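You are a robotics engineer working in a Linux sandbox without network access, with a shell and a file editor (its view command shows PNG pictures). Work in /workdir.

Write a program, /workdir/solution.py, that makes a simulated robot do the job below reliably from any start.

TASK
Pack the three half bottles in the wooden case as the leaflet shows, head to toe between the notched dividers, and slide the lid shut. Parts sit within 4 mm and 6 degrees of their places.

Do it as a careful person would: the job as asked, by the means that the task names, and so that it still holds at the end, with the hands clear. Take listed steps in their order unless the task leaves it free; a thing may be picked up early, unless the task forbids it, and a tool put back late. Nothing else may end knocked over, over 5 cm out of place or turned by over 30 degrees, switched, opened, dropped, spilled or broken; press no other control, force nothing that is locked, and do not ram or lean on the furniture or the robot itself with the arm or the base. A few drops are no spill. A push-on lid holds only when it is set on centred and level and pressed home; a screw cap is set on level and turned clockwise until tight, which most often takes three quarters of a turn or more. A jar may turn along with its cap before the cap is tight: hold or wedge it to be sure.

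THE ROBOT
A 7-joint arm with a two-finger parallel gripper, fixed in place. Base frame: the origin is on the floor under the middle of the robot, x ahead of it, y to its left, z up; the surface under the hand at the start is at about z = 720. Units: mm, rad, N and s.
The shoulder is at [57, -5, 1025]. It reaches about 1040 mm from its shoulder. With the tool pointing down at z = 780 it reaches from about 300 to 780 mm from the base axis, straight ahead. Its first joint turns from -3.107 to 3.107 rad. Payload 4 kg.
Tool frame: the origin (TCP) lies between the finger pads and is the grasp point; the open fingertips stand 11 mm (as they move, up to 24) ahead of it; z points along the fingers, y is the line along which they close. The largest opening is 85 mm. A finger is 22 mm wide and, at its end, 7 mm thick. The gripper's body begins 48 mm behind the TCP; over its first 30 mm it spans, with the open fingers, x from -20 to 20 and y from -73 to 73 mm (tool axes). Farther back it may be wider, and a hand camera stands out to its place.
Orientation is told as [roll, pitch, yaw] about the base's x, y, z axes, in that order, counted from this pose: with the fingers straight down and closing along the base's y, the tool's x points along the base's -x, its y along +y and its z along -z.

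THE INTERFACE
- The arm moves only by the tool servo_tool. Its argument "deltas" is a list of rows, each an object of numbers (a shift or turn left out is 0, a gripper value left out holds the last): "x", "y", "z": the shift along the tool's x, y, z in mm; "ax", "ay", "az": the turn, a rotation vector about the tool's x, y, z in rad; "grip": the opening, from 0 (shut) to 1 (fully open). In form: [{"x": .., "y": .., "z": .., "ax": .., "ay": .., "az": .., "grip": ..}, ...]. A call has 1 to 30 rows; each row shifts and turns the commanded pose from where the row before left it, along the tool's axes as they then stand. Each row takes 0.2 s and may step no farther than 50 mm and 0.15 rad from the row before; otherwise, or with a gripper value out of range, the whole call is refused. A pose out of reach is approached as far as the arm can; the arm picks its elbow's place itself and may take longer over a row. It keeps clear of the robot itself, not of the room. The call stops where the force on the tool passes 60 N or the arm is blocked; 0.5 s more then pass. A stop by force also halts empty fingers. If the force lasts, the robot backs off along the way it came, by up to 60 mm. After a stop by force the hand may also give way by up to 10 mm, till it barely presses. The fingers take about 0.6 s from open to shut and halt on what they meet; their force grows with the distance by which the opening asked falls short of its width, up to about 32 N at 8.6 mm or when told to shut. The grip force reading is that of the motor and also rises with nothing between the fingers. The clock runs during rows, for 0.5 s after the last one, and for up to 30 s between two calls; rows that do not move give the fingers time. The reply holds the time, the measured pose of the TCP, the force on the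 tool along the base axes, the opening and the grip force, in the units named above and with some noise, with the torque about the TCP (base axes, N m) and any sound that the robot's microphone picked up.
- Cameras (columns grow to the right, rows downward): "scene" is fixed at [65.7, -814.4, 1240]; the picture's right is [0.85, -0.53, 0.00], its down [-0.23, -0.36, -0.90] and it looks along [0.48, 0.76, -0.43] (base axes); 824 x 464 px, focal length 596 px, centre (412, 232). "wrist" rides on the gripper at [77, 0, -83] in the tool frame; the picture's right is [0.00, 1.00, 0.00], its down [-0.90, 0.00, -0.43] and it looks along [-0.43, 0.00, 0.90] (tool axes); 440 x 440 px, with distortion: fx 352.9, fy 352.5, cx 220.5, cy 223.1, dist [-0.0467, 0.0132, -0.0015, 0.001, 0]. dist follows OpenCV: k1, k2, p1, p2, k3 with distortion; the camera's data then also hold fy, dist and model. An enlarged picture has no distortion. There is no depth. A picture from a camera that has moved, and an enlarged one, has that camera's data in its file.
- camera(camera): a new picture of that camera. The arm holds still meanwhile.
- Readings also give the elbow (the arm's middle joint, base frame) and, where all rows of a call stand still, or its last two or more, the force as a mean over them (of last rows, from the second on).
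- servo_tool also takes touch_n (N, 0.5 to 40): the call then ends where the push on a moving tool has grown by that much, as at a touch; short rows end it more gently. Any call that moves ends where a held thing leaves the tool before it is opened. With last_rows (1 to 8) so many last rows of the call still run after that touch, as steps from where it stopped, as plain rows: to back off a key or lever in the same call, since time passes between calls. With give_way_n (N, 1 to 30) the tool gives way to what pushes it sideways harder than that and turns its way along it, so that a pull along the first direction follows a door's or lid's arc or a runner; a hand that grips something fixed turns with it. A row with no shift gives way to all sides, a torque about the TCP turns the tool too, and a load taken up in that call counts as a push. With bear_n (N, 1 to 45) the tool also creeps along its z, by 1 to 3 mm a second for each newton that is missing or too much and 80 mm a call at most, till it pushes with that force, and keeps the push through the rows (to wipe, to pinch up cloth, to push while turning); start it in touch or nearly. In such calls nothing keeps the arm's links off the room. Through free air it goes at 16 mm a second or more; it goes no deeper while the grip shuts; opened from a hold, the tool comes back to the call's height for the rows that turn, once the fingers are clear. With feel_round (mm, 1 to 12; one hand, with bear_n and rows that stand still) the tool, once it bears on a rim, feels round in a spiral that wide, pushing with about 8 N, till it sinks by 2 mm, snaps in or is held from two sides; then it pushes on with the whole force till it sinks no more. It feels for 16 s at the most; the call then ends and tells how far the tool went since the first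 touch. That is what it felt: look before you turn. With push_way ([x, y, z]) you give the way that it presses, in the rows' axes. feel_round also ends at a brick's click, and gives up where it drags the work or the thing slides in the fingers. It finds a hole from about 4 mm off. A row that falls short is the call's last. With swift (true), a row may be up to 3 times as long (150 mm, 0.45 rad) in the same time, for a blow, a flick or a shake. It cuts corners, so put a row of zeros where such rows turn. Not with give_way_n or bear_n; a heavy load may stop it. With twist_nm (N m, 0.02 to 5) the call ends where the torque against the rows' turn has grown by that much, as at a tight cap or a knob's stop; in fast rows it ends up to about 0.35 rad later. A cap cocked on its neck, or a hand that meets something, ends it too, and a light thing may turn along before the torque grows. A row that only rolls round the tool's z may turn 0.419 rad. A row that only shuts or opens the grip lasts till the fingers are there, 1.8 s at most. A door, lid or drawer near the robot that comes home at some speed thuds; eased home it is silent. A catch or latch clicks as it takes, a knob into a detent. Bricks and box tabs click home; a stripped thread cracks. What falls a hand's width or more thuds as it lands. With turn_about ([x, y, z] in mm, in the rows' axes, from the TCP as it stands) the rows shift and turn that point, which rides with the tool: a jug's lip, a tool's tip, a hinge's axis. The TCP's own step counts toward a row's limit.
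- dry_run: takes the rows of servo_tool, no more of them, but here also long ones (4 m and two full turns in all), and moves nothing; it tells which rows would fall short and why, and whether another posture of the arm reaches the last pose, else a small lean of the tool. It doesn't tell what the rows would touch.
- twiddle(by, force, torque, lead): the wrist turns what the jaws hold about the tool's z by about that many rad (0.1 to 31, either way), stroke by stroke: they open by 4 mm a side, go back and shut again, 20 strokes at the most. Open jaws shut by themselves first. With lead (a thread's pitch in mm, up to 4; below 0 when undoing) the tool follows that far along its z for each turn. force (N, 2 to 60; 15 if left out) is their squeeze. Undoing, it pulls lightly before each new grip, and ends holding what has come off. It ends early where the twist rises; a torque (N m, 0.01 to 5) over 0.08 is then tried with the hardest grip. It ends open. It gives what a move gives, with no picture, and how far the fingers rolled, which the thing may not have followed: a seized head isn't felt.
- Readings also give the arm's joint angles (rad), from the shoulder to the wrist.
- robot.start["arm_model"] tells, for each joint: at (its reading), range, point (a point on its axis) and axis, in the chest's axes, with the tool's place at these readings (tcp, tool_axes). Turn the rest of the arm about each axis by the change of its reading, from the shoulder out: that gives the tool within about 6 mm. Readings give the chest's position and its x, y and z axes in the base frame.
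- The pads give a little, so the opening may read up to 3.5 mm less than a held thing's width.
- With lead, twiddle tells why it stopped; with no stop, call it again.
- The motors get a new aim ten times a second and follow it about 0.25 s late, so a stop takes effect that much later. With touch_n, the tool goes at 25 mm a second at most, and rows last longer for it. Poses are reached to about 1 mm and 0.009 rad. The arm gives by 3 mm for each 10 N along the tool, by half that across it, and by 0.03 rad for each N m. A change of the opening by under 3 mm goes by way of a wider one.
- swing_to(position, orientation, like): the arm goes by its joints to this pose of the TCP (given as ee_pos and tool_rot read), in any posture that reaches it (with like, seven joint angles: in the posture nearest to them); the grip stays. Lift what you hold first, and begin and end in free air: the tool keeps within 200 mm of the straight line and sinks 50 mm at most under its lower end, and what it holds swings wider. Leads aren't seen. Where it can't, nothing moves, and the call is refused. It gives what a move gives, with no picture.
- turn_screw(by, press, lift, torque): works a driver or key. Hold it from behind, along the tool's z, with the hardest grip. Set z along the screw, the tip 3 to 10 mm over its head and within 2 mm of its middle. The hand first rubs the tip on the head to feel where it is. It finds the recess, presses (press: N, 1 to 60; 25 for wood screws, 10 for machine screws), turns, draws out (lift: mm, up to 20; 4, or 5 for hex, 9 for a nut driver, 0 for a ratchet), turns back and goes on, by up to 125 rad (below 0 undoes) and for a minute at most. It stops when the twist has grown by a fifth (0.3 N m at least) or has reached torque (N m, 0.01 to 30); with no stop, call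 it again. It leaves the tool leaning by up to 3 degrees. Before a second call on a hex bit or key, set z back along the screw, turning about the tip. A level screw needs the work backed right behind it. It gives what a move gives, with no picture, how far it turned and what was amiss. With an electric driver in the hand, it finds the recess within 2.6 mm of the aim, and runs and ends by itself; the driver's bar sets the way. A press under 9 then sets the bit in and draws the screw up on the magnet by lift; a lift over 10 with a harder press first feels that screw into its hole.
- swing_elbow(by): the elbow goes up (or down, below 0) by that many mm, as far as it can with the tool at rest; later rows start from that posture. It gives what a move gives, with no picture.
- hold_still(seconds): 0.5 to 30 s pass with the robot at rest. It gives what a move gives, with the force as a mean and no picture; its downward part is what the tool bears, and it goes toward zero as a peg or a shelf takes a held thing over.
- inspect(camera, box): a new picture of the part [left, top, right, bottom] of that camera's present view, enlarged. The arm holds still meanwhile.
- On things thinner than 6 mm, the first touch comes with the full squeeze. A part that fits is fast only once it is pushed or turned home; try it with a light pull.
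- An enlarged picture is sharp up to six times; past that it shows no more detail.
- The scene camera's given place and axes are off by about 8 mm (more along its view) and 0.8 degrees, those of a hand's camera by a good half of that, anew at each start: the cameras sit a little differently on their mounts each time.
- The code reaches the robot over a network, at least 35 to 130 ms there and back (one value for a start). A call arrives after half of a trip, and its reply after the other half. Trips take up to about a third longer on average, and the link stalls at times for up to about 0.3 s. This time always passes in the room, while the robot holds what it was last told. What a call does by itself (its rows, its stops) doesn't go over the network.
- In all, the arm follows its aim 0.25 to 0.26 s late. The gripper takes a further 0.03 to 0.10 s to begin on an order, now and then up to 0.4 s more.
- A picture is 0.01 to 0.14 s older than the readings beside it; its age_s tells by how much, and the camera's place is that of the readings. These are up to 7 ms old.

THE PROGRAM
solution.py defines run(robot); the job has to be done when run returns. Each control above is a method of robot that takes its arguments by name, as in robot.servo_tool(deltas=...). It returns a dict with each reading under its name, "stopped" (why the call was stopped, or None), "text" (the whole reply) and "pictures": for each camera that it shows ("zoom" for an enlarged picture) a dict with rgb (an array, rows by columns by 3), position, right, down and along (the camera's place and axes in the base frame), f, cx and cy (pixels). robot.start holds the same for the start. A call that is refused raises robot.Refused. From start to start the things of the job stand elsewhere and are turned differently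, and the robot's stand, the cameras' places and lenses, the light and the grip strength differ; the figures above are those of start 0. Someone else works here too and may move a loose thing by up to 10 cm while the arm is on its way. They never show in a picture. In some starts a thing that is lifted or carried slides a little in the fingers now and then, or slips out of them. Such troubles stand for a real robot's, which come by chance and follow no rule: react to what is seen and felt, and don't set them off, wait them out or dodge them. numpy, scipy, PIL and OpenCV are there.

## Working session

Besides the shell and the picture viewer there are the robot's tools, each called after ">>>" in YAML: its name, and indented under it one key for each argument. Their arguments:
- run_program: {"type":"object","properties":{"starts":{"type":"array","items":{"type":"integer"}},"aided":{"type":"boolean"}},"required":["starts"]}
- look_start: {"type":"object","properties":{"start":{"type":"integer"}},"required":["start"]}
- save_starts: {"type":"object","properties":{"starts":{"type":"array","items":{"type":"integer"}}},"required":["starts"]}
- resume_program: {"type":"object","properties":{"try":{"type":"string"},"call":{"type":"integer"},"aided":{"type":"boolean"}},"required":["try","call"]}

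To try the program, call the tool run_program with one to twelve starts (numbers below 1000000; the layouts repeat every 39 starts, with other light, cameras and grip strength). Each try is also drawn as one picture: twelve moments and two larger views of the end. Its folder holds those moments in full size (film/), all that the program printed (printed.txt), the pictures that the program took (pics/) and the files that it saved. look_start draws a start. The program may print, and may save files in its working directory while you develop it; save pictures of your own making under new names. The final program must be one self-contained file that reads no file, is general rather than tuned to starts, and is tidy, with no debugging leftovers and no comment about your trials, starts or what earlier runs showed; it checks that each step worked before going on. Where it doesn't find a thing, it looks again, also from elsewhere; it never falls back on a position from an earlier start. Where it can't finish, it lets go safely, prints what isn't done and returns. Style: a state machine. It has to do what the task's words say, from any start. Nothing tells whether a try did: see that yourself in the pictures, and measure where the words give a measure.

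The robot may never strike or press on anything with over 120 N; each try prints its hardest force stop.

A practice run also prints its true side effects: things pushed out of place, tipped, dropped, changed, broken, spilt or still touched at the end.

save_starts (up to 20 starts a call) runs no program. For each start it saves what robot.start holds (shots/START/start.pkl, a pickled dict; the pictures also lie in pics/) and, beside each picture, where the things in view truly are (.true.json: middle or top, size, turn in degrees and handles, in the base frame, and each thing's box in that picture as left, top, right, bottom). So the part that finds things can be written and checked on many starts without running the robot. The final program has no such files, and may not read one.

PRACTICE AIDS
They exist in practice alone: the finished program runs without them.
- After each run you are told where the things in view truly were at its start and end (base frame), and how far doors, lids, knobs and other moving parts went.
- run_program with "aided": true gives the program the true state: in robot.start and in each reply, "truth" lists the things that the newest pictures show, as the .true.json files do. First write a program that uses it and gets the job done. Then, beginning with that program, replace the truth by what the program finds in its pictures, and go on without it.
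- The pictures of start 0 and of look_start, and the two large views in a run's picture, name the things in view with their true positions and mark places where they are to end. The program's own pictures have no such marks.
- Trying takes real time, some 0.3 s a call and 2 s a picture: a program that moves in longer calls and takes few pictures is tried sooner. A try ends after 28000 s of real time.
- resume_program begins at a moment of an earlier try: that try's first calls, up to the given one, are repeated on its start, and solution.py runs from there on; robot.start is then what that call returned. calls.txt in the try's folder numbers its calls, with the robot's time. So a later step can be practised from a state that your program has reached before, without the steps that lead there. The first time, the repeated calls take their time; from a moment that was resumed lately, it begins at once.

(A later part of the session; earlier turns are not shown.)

>>> run_program:
  starts: [15,2,12,26]
  aided: true

```text
start 15: the program ran to its end; ended at 427 s after 216 calls; force stops 0; side effects: none; picture: runs/015_start15/film.png
truly, at the start (base frame, mm): wooden case middle [597.0, 101.0, 769.0], turned -92.0 degrees; wide notched divider middle [460.0, 400.0, 745.0], turned -90.0 degrees; wide notched divider middle [500.0, 400.0, 745.0], turned -90.0 degrees; narrow notched divider middle [460.0, -200.0, 745.0], turned -90.0 degrees; narrow notched divider middle [500.0, -200.0, 745.0], turned -90.0 degrees; red wine half bottle middle [734.0, 400.0, 763.0], turned 180.0 degrees; white wine half bottle middle [660.0, 400.0, 763.0], turned 0.0 degrees; rose wine half bottle middle [586.0, 400.0, 763.0], turned 180.0 degrees; sliding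 lid middle [667.0, -214.0, 757.0], turned -90.0 degrees
truly, at the end (base frame, mm): wooden case middle [597.0, 102.0, 769.0], turned -92.0 degrees; wide notched divider middle [600.0, 181.0, 745.0], turned 178.0 degrees; wide notched divider middle [599.0, 181.0, 783.0], turned 178.0 degrees; narrow notched divider middle [593.0, 22.0, 745.0], turned -2.0 degrees; narrow notched divider middle [500.0, -200.0, 745.0], turned -90.0 degrees; red wine half bottle middle [523.0, 105.0, 763.0], turned 178.0 degrees; white wine half bottle middle [596.0, 99.0, 763.0], turned -2.0 degrees; rose wine half bottle middle [671.0, 101.0, 763.0], turned 178.0 degrees; sliding lid middle [667.0, -214.0, 757.0], turned -90.0 degrees
find, upper pale divider: not found

start 2: the program ran to its end; ended at 91 s after 28 calls; force stops 0; side effects: none; picture: runs/015_start2/film.png
truly, at the start (base frame, mm): wooden case middle [685.0, 51.0, 769.0], turned -95.0 degrees; wide notched divider middle [510.0, 350.0, 745.0], turned -90.0 degrees; wide notched divider middle [550.0, 350.0, 745.0], turned -90.0 degrees; narrow notched divider middle [510.0, -250.0, 745.0], turned -90.0 degrees; narrow notched divider middle [550.0, -250.0, 745.0], turned -90.0 degrees; red wine half bottle middle [784.0, 350.0, 763.0], turned 180.0 degrees; white wine half bottle middle [710.0, 350.0, 763.0], turned 0.0 degrees; rose wine half bottle middle [636.0, 350.0, 763.0], turned 180.0 degrees; sliding lid middle [717.0, -264.0, 757.0], turned -90.0 degrees
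truly, at the end (base frame, mm): wooden case middle [685.0, 51.0, 769.0], turned -95.0 degrees; wide notched divider middle [525.0, 365.0, 738.0], turned -89.0 degrees; wide notched divider middle [550.0, 350.0, 745.0], turned -89.0 degrees; narrow notched divider middle [510.0, -250.0, 745.0], turned -90.0 degrees; narrow notched divider middle [550.0, -250.0, 745.0], turned -90.0 degrees; red wine half bottle middle [784.0, 350.0, 763.0], turned 180.0 degrees; white wine half bottle middle [710.0, 350.0, 763.0], turned 0.0 degrees; rose wine half bottle middle [636.0, 350.0, 763.0], turned 180.0 degrees; sliding lid middle [717.0, -264.0, 757.0], turned -90.0 degrees
carry, lower dark divider: the arm fell short: stopped in row 8: the held thing left the tool; the commanded pose is now the measured one

start 12: the program ran to its end; ended at 406 s after 202 calls; force stops 0; side effects: case wide is still touched; picture: runs/015_start12/film.png
truly, at the start (base frame, mm): wooden case middle [517.0, 62.0, 769.0], turned -90.0 degrees; wide notched divider middle [360.0, 350.0, 745.0], turned -90.0 degrees; wide notched divider middle [400.0, 350.0, 745.0], turned -90.0 degrees; narrow notched divider middle [360.0, -250.0, 745.0], turned -90.0 degrees; narrow notched divider middle [400.0, -250.0, 745.0], turned -90.0 degrees; red wine half bottle middle [634.0, 350.0, 763.0], turned 180.0 degrees; white wine half bottle middle [560.0, 350.0, 763.0], turned 0.0 degrees; rose wine half bottle middle [486.0, 350.0, 763.0], turned 180.0 degrees; sliding lid middle [567.0, -264.0, 757.0], turned -90.0 degrees
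truly, at the end (base frame, mm): wooden case middle [517.0, 62.0, 769.0], turned -90.0 degrees; wide notched divider middle [517.0, 142.0, 745.0], turned 180.0 degrees; wide notched divider middle [518.0, 141.0, 785.0], turned 180.0 degrees; narrow notched divider middle [400.0, -250.0, 745.0], turned -90.0 degrees; red wine half bottle middle [443.0, 64.0, 763.0], turned 180.0 degrees; white wine half bottle middle [517.0, 58.0, 763.0], turned 0.0 degrees; rose wine half bottle middle [591.0, 61.0, 763.0], turned 180.0 degrees; sliding lid middle [567.0, -264.0, 757.0], turned -90.0 degrees; leaflet middle [825.0, 53.0, 853.0], turned -90.0 degrees
set_divider, upper dark divider: it stuck in the slots

start 26: the program ran to its end; ended at 463 s after 231 calls; force stops 0; side effects: case slim is still touched; picture: runs/015_start26/film.png
truly, at the start (base frame, mm): wooden case middle [544.0, 108.0, 769.0], turned 87.0 degrees; wide notched divider middle [410.0, 400.0, 745.0], turned -90.0 degrees; wide notched divider middle [450.0, 400.0, 745.0], turned -90.0 degrees; narrow notched divider middle [410.0, -200.0, 745.0], turned -90.0 degrees; narrow notched divider middle [450.0, -200.0, 745.0], turned -90.0 degrees; red wine half bottle middle [684.0, 400.0, 763.0], turned 180.0 degrees; white wine half bottle middle [610.0, 400.0, 763.0], turned 0.0 degrees; rose wine half bottle middle [536.0, 400.0, 763.0], turned 180.0 degrees; sliding lid middle [617.0, -214.0, 757.0], turned -90.0 degrees
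truly, at the end (base frame, mm): wooden case middle [544.0, 107.0, 769.0], turned 87.0 degrees; wide notched divider middle [539.0, 27.0, 745.0], turned 177.0 degrees; wide notched divider middle [540.0, 28.0, 783.0], turned 177.0 degrees; narrow notched divider middle [548.0, 186.0, 745.0], turned 177.0 degrees; narrow notched divider middle [547.0, 187.0, 834.0], turned 177.0 degrees; red wine half bottle middle [618.0, 103.0, 763.0], turned -3.0 degrees; white wine half bottle middle [544.0, 110.0, 763.0], turned 177.0 degrees; rose wine half bottle middle [470.0, 109.0, 763.0], turned -3.0 degrees; sliding lid middle [617.0, -214.0, 757.0], turned -90.0 degrees; leaflet middle [851.0, 287.0, 853.0], turned -89.0 degrees
set_divider, upper pale divider: it missed the slots
```

```bash
cd /workdir; for d in $(ls -d runs/* | tail -4); do grep "^==" $d/dbg.txt | tail -2; done
```

```text
== SET_DIVIDER upper dark divider call 193 t 392.4 real 494 cpu 44
== RECOVER upper dark divider call 201 t 406.0 real 521 cpu 45
== FIND upper pale divider call 213 t 424.1 real 526 cpu 47
== RECOVER upper pale divider call 215 t 426.4 real 529 cpu 47
== CARRY lower dark divider call 25 t 87.1 real 142 cpu 40
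== RECOVER lower dark divider call 27 t 91.3 real 146 cpu 40
== SET_DIVIDER upper pale divider call 225 t 456.7 real 563 cpu 48
== RECOVER upper pale divider call 230 t 463.3 real 572 cpu 48
```

```bash
cd /workdir && ls -la . src dev runs | head -100
```

```text
.:
total 92
drwxr-xr-x  9 agent agent  4096 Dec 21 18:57 .
drwxr-xr-x 22 root  root   4096 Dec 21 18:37 ..
drwxr-xr-x  2 agent agent  4096 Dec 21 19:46 __pycache__
drwxr-xr-x  2 agent agent  4096 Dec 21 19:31 dev
drwxr-xr-x  2 agent agent  4096 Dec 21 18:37 pics
drwxr-xr-x 24 agent agent  4096 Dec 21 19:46 runs
drwxr-xr-x 41 agent agent  4096 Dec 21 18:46 shots
-rw-r--r--  1 agent agent 51942 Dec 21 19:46 solution.py
drwxr-xr-x  2 agent agent  4096 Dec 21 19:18 src
drwxr-xr-x  3 agent agent  4096 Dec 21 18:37 start0

dev:
total 104
drwxr-xr-x 2 agent agent 4096 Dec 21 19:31 .
drwxr-xr-x 9 agent agent 4096 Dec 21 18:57 ..
-rw-r--r-- 1 agent agent 1418 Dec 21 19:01 M.pkl
-rw-r--r-- 1 agent agent 3056 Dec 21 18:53 ba.py
-rw-r--r-- 1 agent agent 3194 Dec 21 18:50 base.py
-rwxr-xr-x 1 agent agent  368 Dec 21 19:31 dl.sh
-rw-r--r-- 1 agent agent 2043 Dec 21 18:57 e1.py
-rw-r--r-- 1 agent agent 1337 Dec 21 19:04 e2.py
-rw-r--r-- 1 agent agent 1384 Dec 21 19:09 e3.py
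-rw-r--r-- 1 agent agent  633 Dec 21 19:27 e4.py
-rw-r--r-- 1 agent agent 1121 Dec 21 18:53 geo.py
-rw-r--r-- 1 agent agent 2833 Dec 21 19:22 lib.py
-rw-r--r-- 1 agent agent 2736 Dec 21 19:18 log.py
-rw-r--r-- 1 agent agent  440 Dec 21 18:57 m0.pkl
-rwxr-xr-x 1 agent agent  238 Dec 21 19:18 mk.sh
-rw-r--r-- 1 agent agent  425 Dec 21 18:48 mont.py
-rw-r--r-- 1 agent agent  176 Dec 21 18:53 mount0.npy
-rw-r--r-- 1 agent agent 1772 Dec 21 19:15 p1.py
-rw-r--r-- 1 agent agent  341 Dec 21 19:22 pv.py
-rw-r--r-- 1 agent agent 1249 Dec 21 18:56 t1.py
-rw-r--r-- 1 agent agent  745 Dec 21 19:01 t2.py
-rw-r--r-- 1 agent agent  741 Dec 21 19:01 t3.py
-rw-r--r-- 1 agent agent  952 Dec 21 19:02 t4.py
-rw-r--r-- 1 agent agent  754 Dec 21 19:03 t5.py
-rw-r--r-- 1 agent agent  501 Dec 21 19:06 t6.py
-rw-r--r-- 1 agent agent  331 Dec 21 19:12 v1.py

runs:
total 96
drwxr-xr-x 24 agent agent 4096 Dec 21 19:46 .
drwxr-xr-x  9 agent agent 4096 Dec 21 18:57 ..
drwxr-xr-x  3 agent agent 4096 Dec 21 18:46 003_start1
drwxr-xr-x  4 agent agent 4096 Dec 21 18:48 004_start0
drwxr-xr-x  4 agent agent 4096 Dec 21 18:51 005_start0
drwxr-xr-x  4 agent agent 4096 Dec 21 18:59 006_start12
drwxr-xr-x  4 agent agent 4096 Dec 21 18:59 006_start15
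drwxr-xr-x  4 agent agent 4096 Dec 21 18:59 006_start2
drwxr-xr-x  4 agent agent 4096 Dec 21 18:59 006_start26
drwxr-xr-x  4 agent agent 4096 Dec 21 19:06 007_start0
drwxr-xr-x  4 agent agent 4096 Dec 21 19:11 008_start15
drwxr-xr-x  5 agent agent 4096 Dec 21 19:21 009_start15
drwxr-xr-x  4 agent agent 4096 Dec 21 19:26 010_start15
drwxr-xr-x  4 agent agent 4096 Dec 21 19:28 011_start15
drwxr-xr-x  5 agent agent 4096 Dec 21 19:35 012_start15
drwxr-xr-x  5 agent agent 4096 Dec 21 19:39 013_start15
drwxr-xr-x  5 agent agent 4096 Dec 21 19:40 014_start12
drwxr-xr-x  5 agent agent 4096 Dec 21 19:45 014_start15
drwxr-xr-x  5 agent agent 4096 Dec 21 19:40 014_start2
drwxr-xr-x  5 agent agent 4096 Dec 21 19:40 014_start26
drwxr-xr-x  5 agent agent 4096 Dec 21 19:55 015_start12
drwxr-xr-x  5 agent agent 4096 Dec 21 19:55 015_start15
drwxr-xr-x  5 agent agent 4096 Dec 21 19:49 015_start2
drwxr-xr-x  5 agent agent 4096 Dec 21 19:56 015_start26

src:
total 68
drwxr-xr-x 2 agent agent  4096 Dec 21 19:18 .
drwxr-xr-x 9 agent agent  4096 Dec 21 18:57 ..
-rw-r--r-- 1 agent agent  2774 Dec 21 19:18 a_head.py
-rw-r--r-- 1 agent agent  8333 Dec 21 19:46 b_arm.py
-rw-r--r-- 1 agent agent 19735 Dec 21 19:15 c_vision.py
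-rw-r--r-- 1 agent agent  5253 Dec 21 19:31 d_parts.py
-rw-r--r-- 1 agent agent 13096 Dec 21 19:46 e_machine.py
```

```bash
cd /workdir && cat src/a_head.py src/b_arm.py
```

```text
"""Pack three half bottles between notched dividers in a wooden case and slide its lid shut.

Units are mm, rad, N and s. A pose is a 4 x 4 matrix in the robot's base frame.
"""
import enum
import itertools
import math

import cv2
import numpy as np
from scipy import fft, ndimage
from scipy.spatial.transform import Rotation

TABLE_Z = 720.0

# The case: origin on the table under its middle, +x toward the mouth where the lid goes in.
CASE_HALF_X, CASE_HALF_Y, WALL = 137.0, 135.0, 12.0
CASE_FLOOR, CASE_RIM = 6.0, 97.4
GROOVE_LOW, GROOVE_HIGH = 83.4, 90.6
SLOT_X, SLOT_BACK = 80.0, 128.0

# A divider: origin in its middle, x along it, z up.
DIVIDER_HALF_LENGTH, DIVIDER_HALF_THICK, DIVIDER_HALF_HEIGHT = 127.0, 4.0, 19.0
NOTCH_PITCH, BODY_NOTCH, NECK_NOTCH = 74.0, 30.5, 15.5

# A bottle: origin on its axis at half its length, +x toward the neck.
BOTTLE_HALF_LENGTH, BOTTLE_RADIUS, NECK_RADIUS = 120.0, 30.0, 15.0

# The lid: origin in the middle of its underside, +x toward the batten.
LID_HALF_X, LID_HALF_Y, LID_THICK = 130.5, 127.0, 6.0
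BATTEN_WIDTH, BATTEN_HALF_LENGTH, BATTEN_TOP = 16.0, 122.0, 22.0

X, Y, Z = np.eye(3)


# ---------------------------------------------------------------- poses

def pose(position=(0.0, 0.0, 0.0), turn=(0.0, 0.0, 0.0)):
    """The pose at a position, turned by a rotation vector."""
    matrix = np.eye(4)
    matrix[:3, :3] = Rotation.from_rotvec(np.asarray(turn, float)).as_matrix()
    matrix[:3, 3] = position
    return matrix


def turned(axis, angle):
    return pose(turn=axis * angle)


def inverse(matrix):
    result = np.eye(4)
    result[:3, :3] = matrix[:3, :3].T
    result[:3, 3] = -matrix[:3, :3].T @ matrix[:3, 3]
    return result


def carried(matrix, points):
    """Points given in a pose's own frame, in the frame that the pose is given in."""
    return np.asarray(points, float) @ matrix[:3, :3].T + matrix[:3, 3]


def shifted(matrix, offset):
    """The pose moved along the base's axes."""
    return pose(offset) @ matrix


def turn_of(matrix):
    return Rotation.from_matrix(matrix[:3, :3]).as_rotvec()


def yaw_of(matrix):
    return math.atan2(matrix[1, 0], matrix[0, 0])


def wrapped(angle):
    return (angle + math.pi) % (2 * math.pi) - math.pi


def norm(vector):
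    return float(np.linalg.norm(vector))


def apart(first, second):
    """The distance and the angle between two poses."""
    step = inverse(first) @ second
    return norm(step[:3, 3]), norm(turn_of(step))


def between(first, second, share):
    result = first @ pose(turn=share * turn_of(inverse(first) @ second))
    result[:3, 3] = first[:3, 3] + share * (second[:3, 3] - first[:3, 3])
    return result


TOOL_DOWN = turned(Y, math.pi)
CAMERA_ON_TOOL = pose((77.0, 0.0, -83.3), -0.4448 * Y) @ turned(Z, math.pi / 2)


# ---------------------------------------------------------------- the arm

class Setback(Exception):
    """A step did not work out."""


def tool_pose(position, heading, lean=(0.0, 0.0, 0.0)):
    """The tool pointing down, turned by a heading, then leaned by a rotation vector in the base's axes."""
    return pose(position, lean) @ turned(Z, heading) @ TOOL_DOWN


def heading_of(tool):
    _, _, z, w = Rotation.from_matrix((tool @ inverse(TOOL_DOWN))[:3, :3]).as_quat()
    return wrapped(2 * math.atan2(z, w))


def backed(tool, distance):
    """The tool drawn back along its own axis."""
    return tool @ pose((0, 0, -distance))


def tip_reach(opening):
    """How far the fingertips stand ahead of the TCP."""
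    return math.sqrt(57.15 ** 2 - (opening / 2 - 5.0) ** 2) - 32.9


def hand_points(opening):
    """Points on the outside of the hand, in the tool's frame."""
    half, tip = opening / 2, tip_reach(opening)
    outline = [(0, 0), (7, 0), (14, 6.5), (14, 14), (14, 22), (14, 30), (14, 38), (20, 41), (26, 43.5), (30, 46.5),
               (33, 50)]
    outline = [(half + out, tip - back) for out, back in outline]
    outline += list(np.linspace(outline[-1], (72 - (85 - opening) / 10, -68), 9))
    points = [(x, s * y, z) for y, z in outline for s in (-1, 1) for x in (-11, 0, 11)]
    points += [(x, y, -80) for x in (-55, -30, 30, 65, 100) for y in (-30, 0, 30)]
    points += [(x, y, z) for x, y in ((-48, 0), (48, 0), (0, -48), (0, 48)) for z in (-130, -180, -240, -310)]
    return np.array(points)


def whole_steps(values, least):
    """Values rounded to whole numbers; those under the least count as none."""
    return np.where(np.abs(values) < least, 0.0, np.round(values))


class Kinematics:
    """What the arm can reach with its elbow up, from the model that the robot gives at the start."""

    def __init__(self, start):
        model = start["arm_model"]
        points = np.array(model["point"])
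        self.shoulder = np.array(start["chest position"]) + points[1] @ np.array(start["chest axes"])
        self.upper_arm, self.forearm = norm(points[3] - points[1]), norm(points[5] - points[3])
        self.hand = norm(points[5] - model["tcp"])
        self.limits = np.array(model["range"])[:, 1]

    def reach(self, tool):
        """From the shoulder to the wrist."""
        return tool[:3, 3] - self.hand * tool[:3, 2] - self.shoulder

    def azimuth(self, tool):
        x, y, _ = self.reach(tool)
        return math.atan2(y, x)

    def angles(self, tool):
        """The bend of the elbow, the bend of the wrist and the roll of the last joint."""
        reach, upper, fore = self.reach(tool), self.upper_arm, self.forearm
        span = norm(reach)
        ahead = reach / span
        up = (Z - ahead[2] * ahead) / math.hypot(ahead[0], ahead[1])
        elbow = math.acos(min(1, max(-1, (span ** 2 - upper ** 2 - fore ** 2) / (2 * upper * fore))))
        droop = math.atan2(upper * math.sin(elbow), fore + upper * math.cos(elbow))
        x, y, z = (ahead * math.cos(droop) - up * math.sin(droop)) @ tool[:3, :3]
        return elbow, math.atan2(math.hypot(x, y), z), math.atan2(y, x)

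    def drawn_in(self, tool):
        """The pose, moved toward the robot by as much as it lies out of reach."""
        reach = self.reach(tool)
        outward = norm(reach[:2])
        excess = outward - math.sqrt((self.upper_arm + self.forearm - 5) ** 2 - reach[2] ** 2)
        return shifted(tool, -max(0, excess) / outward * reach * (1, 1, 0))

    def margin(self, tool):
        """How far, in rad, the arm keeps from its limits and from its stretched postures."""
        elbow, wrist, roll = self.angles(tool)
        return min(elbow - 0.25, self.limits[3] - 0.05 - elbow, wrist - 0.2, self.limits[5] - 0.1 - wrist,
                   self.limits[6] - 0.4 - abs(roll))


class Arm:
    """Moves the tool by poses in the base frame and keeps the latest readings."""

    TURN_STEP = math.radians(0.5)

    def __init__(self, robot):
        self.robot = robot
        self.reply = robot.start
        self.kinematics = Kinematics(robot.start)
        self.bias = Shot(robot.start["pictures"]["wrist"]).tool[:3, 3] - robot.start["ee_pos"]

    @property
    def pose(self):
        result = pose(self.reply["ee_pos"] + self.bias)
        result[:3, :3] = Rotation.from_euler("xyz", self.reply["tool_rot"]).as_matrix()
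        return result @ TOOL_DOWN

    @property
    def opening(self):
        return self.reply["width"]

    def path(self, start, goal, step, turn):
        """Poses from start to goal, spinning the way round that the last joint allows."""
        arm = self.kinematics
        spin = wrapped(heading_of(goal) - heading_of(start))
        if apart(start, goal)[0] > 150 or abs(spin) > 0.3:
            wanted = arm.angles(goal)[2] - self.reply["joint angles"][6] + arm.azimuth(goal) - arm.azimuth(start)
            spin += 2 * math.pi * round((wanted - spin) / (2 * math.pi))
        unspun = goal.copy()
        unspun[:3, :3] = (turned(Z, -spin) @ goal)[:3, :3]
        distance, tilt = apart(start, unspun)
        count = max(1, math.ceil(max(distance / step, (abs(spin) + tilt) / turn)))
        speeds = np.r_[0.4, np.ones(count), 0.6, 0.25] if count > 1 and step > 10 else np.ones(count)
        poses = []
        for share in np.cumsum(speeds) / speeds.sum():
            poses.append(between(start, unspun, share))
            poses[-1][:3, :3] = (turned(Z, share * spin) @ poses[-1])[:3, :3]
        return [*map(arm.drawn_in, poses[:-1]), poses[-1]]

    @staticmethod
    def rows(start, poses):
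        result = []
        for before, after in zip([start, *poses], poses):
            step = inverse(before) @ after
            values = np.r_[step[:3, 3], turn_of(step)]
            result.append(dict(zip(("x", "y", "z", "ax", "ay", "az"), map(float, values))))
        return result

    def send(self, rows, **options):
        """Run rows; tells why they were stopped, or None."""
        for first in range(0, len(rows), 30):
            self.reply = self.robot.servo_tool(deltas=rows[first:first + 30], **options)
            _st(self, '      send')  #DBG
            if self.reply["stopped"]:
                return self.reply["stopped"]
        return None

    def move(self, *goals, step=45.0, turn=0.14):
        """Go through free air by way of the goals, and come to rest."""
        start = self.pose
        poses = [start]
        for goal in goals:
            poses += self.path(poses[-1], goal, step, turn)
        stopped = self.send(self.rows(start, poses[1:]) + [{}, {}])
        distance, angle = apart(self.pose, goals[-1])
        if stopped or distance > 8 or angle > 0.06:
            raise Setback(f"the arm fell short: {stopped or 'out of reach'}")

    def feel(self, goal, force, step=2.0, give_way=25.0):
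        """Go slowly and straight toward the goal's place; tells whether something was touched on the way."""
        start = self.pose
        way = shifted(start, goal[:3, 3] - start[:3, 3])
        rows = self.rows(start, self.path(start, way, step, 1.0))
        return bool(self.send(rows, touch_n=force, give_way_n=give_way))

    def settle(self, goal, point=(0.0, 0.0, 0.0), slack=0.6):
        """Bring a point that rides with the tool to where the goal has it, as near as the arm's steps allow."""
        for attempt in range(6):
            start = self.pose
            turn = whole_steps(turn_of(goal @ inverse(start)) / self.TURN_STEP, slack + 0.15 * attempt)
            aim = pose(turn=self.TURN_STEP * turn) @ start
            aim[:3, 3] = start[:3, 3]
            shift = whole_steps(carried(goal, point) - carried(aim, point), slack + 0.12 * attempt)
            _p('      settle', attempt, (carried(goal, point) - carried(start, point)).round(1), (1000 * turn_of(goal @ inverse(start))).round(0))  #DBG
            if not (turn.any() or shift.any()):
                return
            self.send(self.rows(start, self.path(start, shifted(aim, shift), 10, 0.05)), give_way_n=25)

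    def grip(self, opening):
        self.send([{"grip": float(np.clip(opening / 85.0, 0, 1))}, {}])

    def shot(self):
        """A picture of the wrist camera."""
        shot = Shot(self.robot.camera(camera="wrist")["pictures"]["wrist"])
        shot.opening = self.opening
        return shot
```

```bash
cd /workdir && cat src/c_vision.py
```

```text
# ---------------------------------------------------------------- pictures

class Shot:
    """A picture of the wrist camera, with the camera's place as the robot tells it."""

    def __init__(self, picture):
        self.rgb = picture["rgb"].astype(np.float32)
        self.told = pose(picture["position"])
        axes = np.c_[picture["right"], picture["down"], picture["along"]]
        self.told[:3, :3] = Rotation.from_matrix(axes).as_matrix()
        self.tool = self.told @ inverse(CAMERA_ON_TOOL)
        self.focal = np.array([picture["f"], picture.get("fy", picture["f"])])
        self.centre = np.array([picture["cx"], picture["cy"]]) - 0.5
        self.dist = picture.get("dist", np.zeros(5))
        self.layers = {}

    def project(self, local):
        """The pixels of points given in the camera's frame."""
        depth = np.maximum(local[..., 2], 1.0)
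        x, y = np.clip(local[..., 0] / depth, -2, 2), np.clip(local[..., 1] / depth, -2, 2)
        k1, k2, p1, p2, k3 = self.dist
        r2 = x * x + y * y
        gain = 1 + r2 * (k1 + r2 * (k2 + r2 * k3))
        u = x * gain + 2 * p1 * x * y + p2 * (r2 + 2 * x * x)
        v = y * gain + p1 * (r2 + 2 * y * y) + 2 * p2 * x * y
        return np.stack([u, v], -1) * self.focal + self.centre

    def inside(self, pixels, margin=3):
        height, width = self.rgb.shape[:2]
        u, v = pixels[..., 0], pixels[..., 1]
        return (u > margin) & (v > margin) & (u < width - 1 - margin) & (v < height - 1 - margin)

    def layer(self, name):
        """The picture as one value for each pixel that is high on a kind of surface, or as colour."""
        if name not in self.layers:
            root = 16 * np.sqrt(cv2.GaussianBlur(self.rgb, (0, 0), 0.6) + 4)
            red, green, blue = root[..., 0], root[..., 1], root[..., 2]
            if name == "pale":
                image = (0.6 * red + 0.7 * green - 0.3 * blue)[..., None]
            elif name == "dark":
                image = np.dstack([1.8 * red - 0.9 * green - 0.7 * blue, 0.4 * (red + green + blue)])
            else:
                image = np.dstack([(red + green + blue) / 3, red - green, 0.5 * (red + green) - blue])
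            self.layers[name] = image
        return self.layers[name]


def sample(image, pixels):
    """An image's channels at pixels of any shape."""
    where = [pixels[..., 1], pixels[..., 0]]
    return np.stack([ndimage.map_coordinates(image[..., k], where, order=1, mode="nearest")
                     for k in range(image.shape[2])], -1)


def behind_boxes(eye, points, boxes):
    """Which points the boxes (pairs of corners) hide from the eye."""
    hidden = np.zeros(points.shape[:-1], bool)
    ray = points - eye
    ray = np.where(np.abs(ray) < 1e-6, 1e-6, ray)
    end = 1 - 1.0 / np.linalg.norm(ray, axis=-1)
    for low, high in boxes:
        first, second = (np.asarray(low) - eye) / ray, (np.asarray(high) - eye) / ray
        enter, leave = np.minimum(first, second).max(-1), np.maximum(first, second).min(-1)
        hidden |= (enter < leave) & (enter < end) & (leave > 0)
    return hidden


def finger_boxes(opening):
    """Boxes in the tool's frame that enclose the fingers and their links."""
    half, tip = opening / 2, tip_reach(opening)
    boxes = []
    for low, high in (((-13, half - 2, tip - 40), (13, half + 14, tip + 2)),
                      ((-21, half - 3, -90), (21, half + 35, tip - 36))):
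        boxes += [(low, high), ((low[0], -high[1], low[2]), (high[0], -low[1], high[2]))]
    return boxes


# ---------------------------------------------------------------- what the parts look like

def edge(start, end, inward, spacing=5.0):
    """Points along a straight edge: rows of place, direction and the way onto its lit face."""
    start, end = np.array(start, float), np.array(end, float)
    count = max(1, round(norm(end - start) / spacing))
    places = start + np.outer((np.arange(count) + 0.5) / count, end - start)
    direction = (end - start) / norm(end - start)
    return np.c_[places, np.tile(direction, (count, 1)), np.tile(inward, (count, 1))]


def shrunk(low, high, by=0.3):
    return np.array(low, float) + by, np.array(high, float) - by


class Shape:
    """A part's sharp edges, and the boxes by which it hides things."""

    layer = "pale"
    symmetry = 1
    plane = 0.0

    def __init__(self, edges, boxes, solids=None):
        self.points, self.boxes, self.solids = np.vstack(edges), boxes, solids or boxes

    def distance(self, points):
        """How far the nearest of the points keeps from the part."""
        return min(np.linalg.norm(points - np.clip(points, low, high), axis=1).min() for low, high in self.solids)

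    def edges(self, eye):
        return self.points[~behind_boxes(eye, self.points[:, :3], self.boxes)]

    def outline(self):
        """The edges that lie in the plane in which the part is searched for."""
        return self.points[np.abs(self.points[:, 2] - self.plane) < 1.0]


class CaseShape(Shape):
    plane = CASE_RIM

    def __init__(self):
        a, b, top, low = CASE_HALF_X, CASE_HALF_Y, CASE_RIM, GROOVE_LOW
        inner_a, inner_b = a - WALL, b - WALL
        edges = [edge((-a, -b, top), (-a, b, top), X),
                 edge((-inner_a, 3 - inner_b, top), (-inner_a, inner_b - 3, top), -X),
                 edge((a, 3 - inner_b, low), (a, inner_b - 3, low), -X),
                 edge((inner_a, 3 - inner_b, low), (inner_a, inner_b - 3, low), X)]
        boxes = [shrunk((-a, -b, 0), (-inner_a, b, top)), shrunk((inner_a, -b, 0), (a, b, low))]
        solids = [*boxes, ((-a, -b, 0), (a, b, CASE_FLOOR)), ((-a, -b, 0), (a, -inner_b, top)),
                  ((-a, inner_b, 0), (a, b, top))]
        for s in (-1, 1):
            edges.append(edge((2 - a, s * b, top), (a - 2, s * b, top), -s * Y))
            edges.append(edge((a, s * (SLOT_BACK + 1), top), (a, s * (b - 1), top), -X, 2.0))
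            for start, end in ((3 - inner_a, -SLOT_X - 8), (8 - SLOT_X, SLOT_X - 8), (SLOT_X + 8, inner_a)):
                edges.append(edge((start, s * inner_b, top), (end, s * inner_b, top), s * Y))
            for slot in (-SLOT_X, SLOT_X):
                edges.append(edge((slot - 3, s * SLOT_BACK, top), (slot + 3, s * SLOT_BACK, top), s * Y, 2.0))
            boxes.append(shrunk((-a, min(s * b, s * SLOT_BACK), 0), (a, max(s * b, s * SLOT_BACK), top)))
        super().__init__(edges, boxes, solids)


def arc(centre, radius, first, second, angles, inward):
    """Points on a circle in the plane of two directions, as rows like those of an edge."""
    cos, sin = np.cos(angles)[:, None], np.sin(angles)[:, None]
    return np.c_[centre + radius * (cos * first + sin * second), cos * second - sin * first,
                 np.tile(inward, (len(angles), 1))]


class DividerShape(Shape):
    """A standing divider: dark ones have two wide notches, pale ones have one."""

    symmetry = 2
    plane = DIVIDER_HALF_HEIGHT

    def __init__(self, layer, notches_up):
        self.layer, self.notches_up = layer, notches_up
        outer, middle = (BODY_NOTCH, NECK_NOTCH) if layer == "dark" else (NECK_NOTCH, BODY_NOTCH)
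        self.notches = [(-NOTCH_PITCH, outer), (0.0, middle), (NOTCH_PITCH, outer)]
        self.land = (middle + NOTCH_PITCH - outer) / 2
        end, half, top = DIVIDER_HALF_LENGTH - 1.0, DIVIDER_HALF_THICK, DIVIDER_HALF_HEIGHT
        stops = [-end, *(x + s * r for x, r in self.notches for s in (-1, 1) if notches_up), end]
        edges = []
        for start, stop in zip(stops[::2], stops[1::2]):
            edges += [edge((start + 2, s * half, top), (stop - 2, s * half, top), -s * Y, 4.0) for s in (-1, 1)]
            edges += [edge((x, -2.5, top), (x, 2.5, top), s * X, 1.0) for x, s in ((start, 1), (stop, -1))]
        if notches_up:
            edges += [arc(np.array([x, s * half, top]), r, -Z, X, np.linspace(-0.9, 0.9, round(r / 2.5)), -s * Y)
                      for x, r in self.notches for s in (-1, 1)]
        super().__init__(edges, [shrunk((-end, -half, -top), (end, half, -11.5 if notches_up else top))],
                         [((-end, -half, -top), (end, half, top))])


class LidShape(Shape):
    plane = LID_THICK

    def __init__(self):
        a, b, top = LID_HALF_X, LID_HALF_Y, LID_THICK
        inner, half = a - BATTEN_WIDTH, BATTEN_HALF_LENGTH
        edges = [edge((-a, 6 - b, top), (-a, b - 6, top), X),
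                 edge((a, 2 - half, BATTEN_TOP), (a, half - 2, BATTEN_TOP), -X),
                 edge((inner, 2 - half, BATTEN_TOP), (inner, half - 2, BATTEN_TOP), X)]
        for s in (-1, 1):
            edges.append(edge((10 - a, s * b, top), (inner - 5, s * b, top), -s * Y))
            edges.append(edge((inner + 2, s * half, BATTEN_TOP), (a - 2, s * half, BATTEN_TOP), -s * Y, 3.0))
        super().__init__(edges, [shrunk((-a, -b, 0), (a, b, top)), shrunk((inner, -half, 0), (a, half, BATTEN_TOP))])

    def outline(self):
        rows = self.points[self.points[:, 6] <= 0]
        return np.vstack([rows, self.points[self.points[:, 0] == -LID_HALF_X]])


class BottleShape(Shape):
    """A lying bottle: its silhouette, and the rims of its label and its capsule."""

    layer = "colour"
    PROFILE = np.array([(-113, 30), (26, 30), (33, 28.8), (40, 26.2), (46, 22.5), (52, 18), (57, 15.3),
                        (64, 14.3), (117, 14.6)])
    LABEL, CAPSULE = (-71.5, 8.3), (65.0, 119.5)

    def __init__(self):
        self.boxes = [((-120, -25, -25), (35, 25, 25)), ((35, -13, -13), (120, 13, 13))]

    def distance(self, points):
        x, radial = points[:, :1], np.hypot(points[:, 1:2], points[:, 2:])
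        stations = np.linspace(-BOTTLE_HALF_LENGTH, BOTTLE_HALF_LENGTH, 81)
        return np.hypot(x - stations, np.maximum(radial - np.interp(stations, *self.PROFILE.T), 0)).min()

    def edges(self, eye):
        distance = math.hypot(eye[1], eye[2])
        toward = np.array([0, eye[1], eye[2]]) / distance
        across = np.cross(X, toward)
        x = np.r_[np.arange(-112, 28, 5.0), np.arange(30, 64, 5.0), np.arange(68, 117, 2.5)]
        radius = np.interp(x, *self.PROFILE.T)
        slope = (np.interp(x + 2, *self.PROFILE.T) - np.interp(x - 2, *self.PROFILE.T)) / 4
        cos = np.clip((radius + slope * (eye[0] - x)) / distance, -0.9, 0.9)[:, None]
        rows = []
        for s in (-1, 1):
            outward = cos * toward + s * np.sqrt(1 - cos ** 2) * across
            rows.append(np.c_[x[:, None] * X + radius[:, None] * outward, X + slope[:, None] * outward, -outward])
        for x, radius, count in [*((x, BOTTLE_RADIUS, 16) for x in self.LABEL), (self.CAPSULE[0], 14.4, 10)]:
            rows.append(arc(x * X, radius, toward, across, np.linspace(-0.9, 0.9, count), X))
        tip_side = toward if eye[0] < BOTTLE_HALF_LENGTH else -toward
        rows.append(arc(self.CAPSULE[1] * X, 13.7, tip_side, across, np.linspace(-0.8, 0.8, 8), X))
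        return np.vstack(rows)

    def outline(self):
        return self.edges(np.array([0, 0, 1e4]))


# ---------------------------------------------------------------- finding and fitting

LEVEL = (0, 1, 5)
UPRIGHT = (0, 1, 2, 5)
FREE = (0, 1, 2, 3, 4, 5)


class Fit:
    """A part's pose, the share of its edges in view that bear it out, and their scatter in pixels."""

    def __init__(self, place, share, seen, scatter):
        self.pose, self.share, self.seen, self.scatter = place, share, seen, scatter


class Vision:
    """Finds the parts in wrist pictures, and learns how the camera really sits on the hand."""

    def __init__(self):
        self.mount = np.eye(4)

    def camera(self, shot):
        return shot.told @ self.mount

    def pixels(self, shot, points):
        return shot.project(carried(inverse(self.camera(shot)), points))

    def in_view(self, shot, points, others=()):
        """Which points are in the picture and hidden neither by the fingers nor by other parts."""
        eye = self.camera(shot)[:3, 3]
        clear = shot.inside(self.pixels(shot, points))
        for boxes, place in [(finger_boxes(shot.opening), shot.tool), *others]:
            back = inverse(place)
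            clear &= ~behind_boxes(carried(back, eye), carried(back, points), boxes)
        return clear

    def match_edges(self, shot, shape, place, reach, others=()):
        """For each edge point in view: the nearest fitting edge in the picture, within reach (mm)."""
        eye = carried(inverse(place), self.camera(shot)[:3, 3])
        rows = shape.edges(eye)
        rows = rows[self.in_view(shot, carried(place, rows[:, :3]), others)]
        if not len(rows):
            return rows[:, :3], np.zeros((0, 2)), np.zeros((0, 2)), np.zeros(0), np.zeros(0)
        at, ahead, within = (self.pixels(shot, carried(place, rows[:, :3] + offset))
                             for offset in (0, 0.5 * rows[:, 3:6], 0.5 * rows[:, 6:9]))
        along = (ahead - at) / np.maximum(np.linalg.norm(ahead - at, axis=1, keepdims=True), 1e-9)
        normal = along[:, ::-1] * (1, -1)
        normal *= np.where(((within - at) * normal).sum(1) < 0, -1, 1)[:, None]
        scale = shot.focal[0] / np.linalg.norm(rows[:, :3] - eye, axis=1)
        radius = np.maximum(reach * scale, 2.0)
        steps = np.arange(-math.ceil(radius.max()) - 2, math.ceil(radius.max()) + 2.1, 0.5)
        grid = (at[:, None, None] + steps[None, :, None, None] * normal[:, None, None]
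                + np.array([-1.2, 0, 1.2])[None, None, :, None] * along[:, None, None])
        profile = sample(shot.layer(shape.layer), grid).mean(2)
        slope = 2 * ndimage.gaussian_filter1d(profile, 1.4, axis=1, order=1, mode="nearest")
        rise = np.linalg.norm(slope if shape.layer == "colour" else np.maximum(slope, 0), axis=2)
        peak = (rise >= np.roll(rise, 1, 1)) & (rise > np.roll(rise, -1, 1)) & (np.abs(steps) <= radius[:, None])
        merit = np.where(peak, np.minimum(rise, 12) * np.exp(-(steps / radius[:, None]) ** 2), 0)
        best = np.clip(merit.argmax(1), 1, len(steps) - 2)
        each = np.arange(len(rows))
        before, strength, after = (rise[each, best + k] for k in (-1, 0, 1))
        offset = steps[best] + 0.25 * (before - after) / np.minimum(before - 2 * strength + after, -1e-6)
        found = (merit.max(1) > 0) & (strength > 1.5)
        weight = np.where(found, np.clip(strength / 6, 0, 1), 0)
        return rows[:, :3], at + np.where(found, offset, 0)[:, None] * normal, normal, weight, scale

    def fit(self, shots, shape, place, freedom=LEVEL, reaches=(6, 3, 1.5, 1), others=(), calibrate=False):
        """Move a part's pose, and if asked the camera's mount, until its edges lie on the pictures'."""
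        freedom = list(freedom)
        size = np.array([1, 1, 1, 0.005, 0.005, 0.005])
        misses = weights = np.zeros(0)
        for reach in reaches:
            matches = [self.match_edges(shot, shape, place, reach, others) for shot in shots]
            weights = np.concatenate([match[3] for match in matches])
            if np.count_nonzero(weights) < 12:
                return Fit(place, 0.0, len(weights), math.inf)
            scales = np.concatenate([match[4] for match in matches])

            def changed(step):
                move = np.zeros(6)
                move[freedom] = step[:len(freedom)]
                move *= size
                remount = step[len(freedom):-1] * size if calibrate else np.zeros(6)
                return place @ pose(move[:3], move[3:]), self.mount @ pose(remount[:3], remount[3:])

            def miss(step):
                moved, mount = changed(step)
                return step[-1] + np.concatenate([
                    ((shot.project(carried(inverse(shot.told @ mount) @ moved, points)) - found) * normal).sum(1)
                    for shot, (points, found, normal, _, _) in zip(shots, matches)])

            step = np.zeros(len(freedom) + 6 * calibrate + 1)
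            start = miss(step)
            slopes = np.stack([(miss(1e-3 * unit) - start) / 1e-3 for unit in np.eye(len(step))], 1)
            damping = np.diag(np.r_[np.full(len(step) - 1, 0.01), 20.0])
            for tolerance in np.geomspace(1.0, 0.25, 8):
                misses = start + slopes @ step
                trust = weights / (1 + (misses / np.maximum(tolerance * reach * scales, 0.4)) ** 2) ** 2
                step = -np.linalg.solve(slopes.T @ (trust[:, None] * slopes) + damping, slopes.T @ (trust * start))
            misses = miss(step)
            place, self.mount = changed(step)
        good = (weights > 0) & (np.abs(misses) < np.maximum(0.7 * scales, 0.9))
        scatter = float(np.sqrt(np.mean(misses[good] ** 2))) if good.any() else math.inf
        return Fit(place, float(good.mean()), len(good), scatter)

    def search(self, shots, shape, height, count, cell=2.5):
        """Level poses, at a height, at which the pictures look most like the shape; best first."""
        eyes = np.array([self.camera(shot)[:2, 3] for shot in shots])
        low, high = eyes.min(0) - 420, eyes.max(0) + 420
        columns, rows = (fft.next_fast_len(int(n)) for n in (high - low) / cell)
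        x, y = np.meshgrid(low[0] + cell * np.arange(columns), low[1] + cell * np.arange(rows))
        ground = np.dstack([x, y, np.full_like(x, height + shape.plane)])
        signed = shape.layer != "colour"
        field, cover = np.zeros(x.shape, np.complex64), np.zeros(x.shape, np.float32)
        for shot in shots:
            flat = sample(shot.layer(shape.layer), self.pixels(shot, ground))
            slope = (ndimage.gaussian_filter(flat, (0.8, 0.8, 0), order=(0, 1, 0))
                     + 1j * ndimage.gaussian_filter(flat, (0.8, 0.8, 0), order=(1, 0, 0)))
            slope = slope[..., 0] if signed else (slope ** 2).sum(2)
            weight = ndimage.binary_erosion(self.in_view(shot, ground), iterations=2)
            field += weight * slope / (np.abs(slope) + (4 if signed else 12))
            cover += weight
        spectrum = fft.fft2(ndimage.gaussian_filter(field / np.maximum(cover, 1), 0.6))
        outline = shape.outline()
        places = outline[:, 0] + 1j * outline[:, 1]
        normals = 1j * (outline[:, 3] + 1j * outline[:, 4])
        normals *= np.sign(normals.real * outline[:, 6] + normals.imag * outline[:, 7]) / np.abs(normals)
        peaks = []
        for yaw in np.arange(0, 2 * math.pi / shape.symmetry, math.radians(2.5)):
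            turn = np.exp(1j * yaw)
            cells = np.round(places * turn / cell)
            template = np.zeros(x.shape, np.complex64)
            np.add.at(template, (cells.imag.astype(int), cells.real.astype(int)),
                      (normals * turn) ** (1 if signed else 2) / len(places))
            score = np.ascontiguousarray(fft.ifft2(spectrum * np.conj(fft.fft2(template))).real)
            tops = (score >= cv2.dilate(score, np.ones((9, 9), np.uint8))) & (score > max(0.1, 0.5 * score.max()))
            peaks += [(score[r, c], x[r, c], y[r, c], yaw) for r, c in np.argwhere(tops)]
        chosen = []
        for _, px, py, yaw in sorted(peaks, reverse=True):
            if all(math.hypot(px - qx, py - qy) > 12 or abs(wrapped(shape.symmetry * (yaw - other))) > 0.4
                   for qx, qy, other in chosen):
                chosen.append((px, py, yaw))
                if len(chosen) == count:
                    break
        return [pose((px, py, height), yaw * Z) for px, py, yaw in chosen]

    def colour(self, shots, place, points):
        """The median colour at points of a part; None where too few of them are in view."""
        points = carried(place, points)
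        colours = np.vstack([sample(shot.rgb, self.pixels(shot, points[self.in_view(shot, points)])) for shot in shots])
        return np.median(colours, axis=0) + 1 if len(colours) >= 8 else None
```

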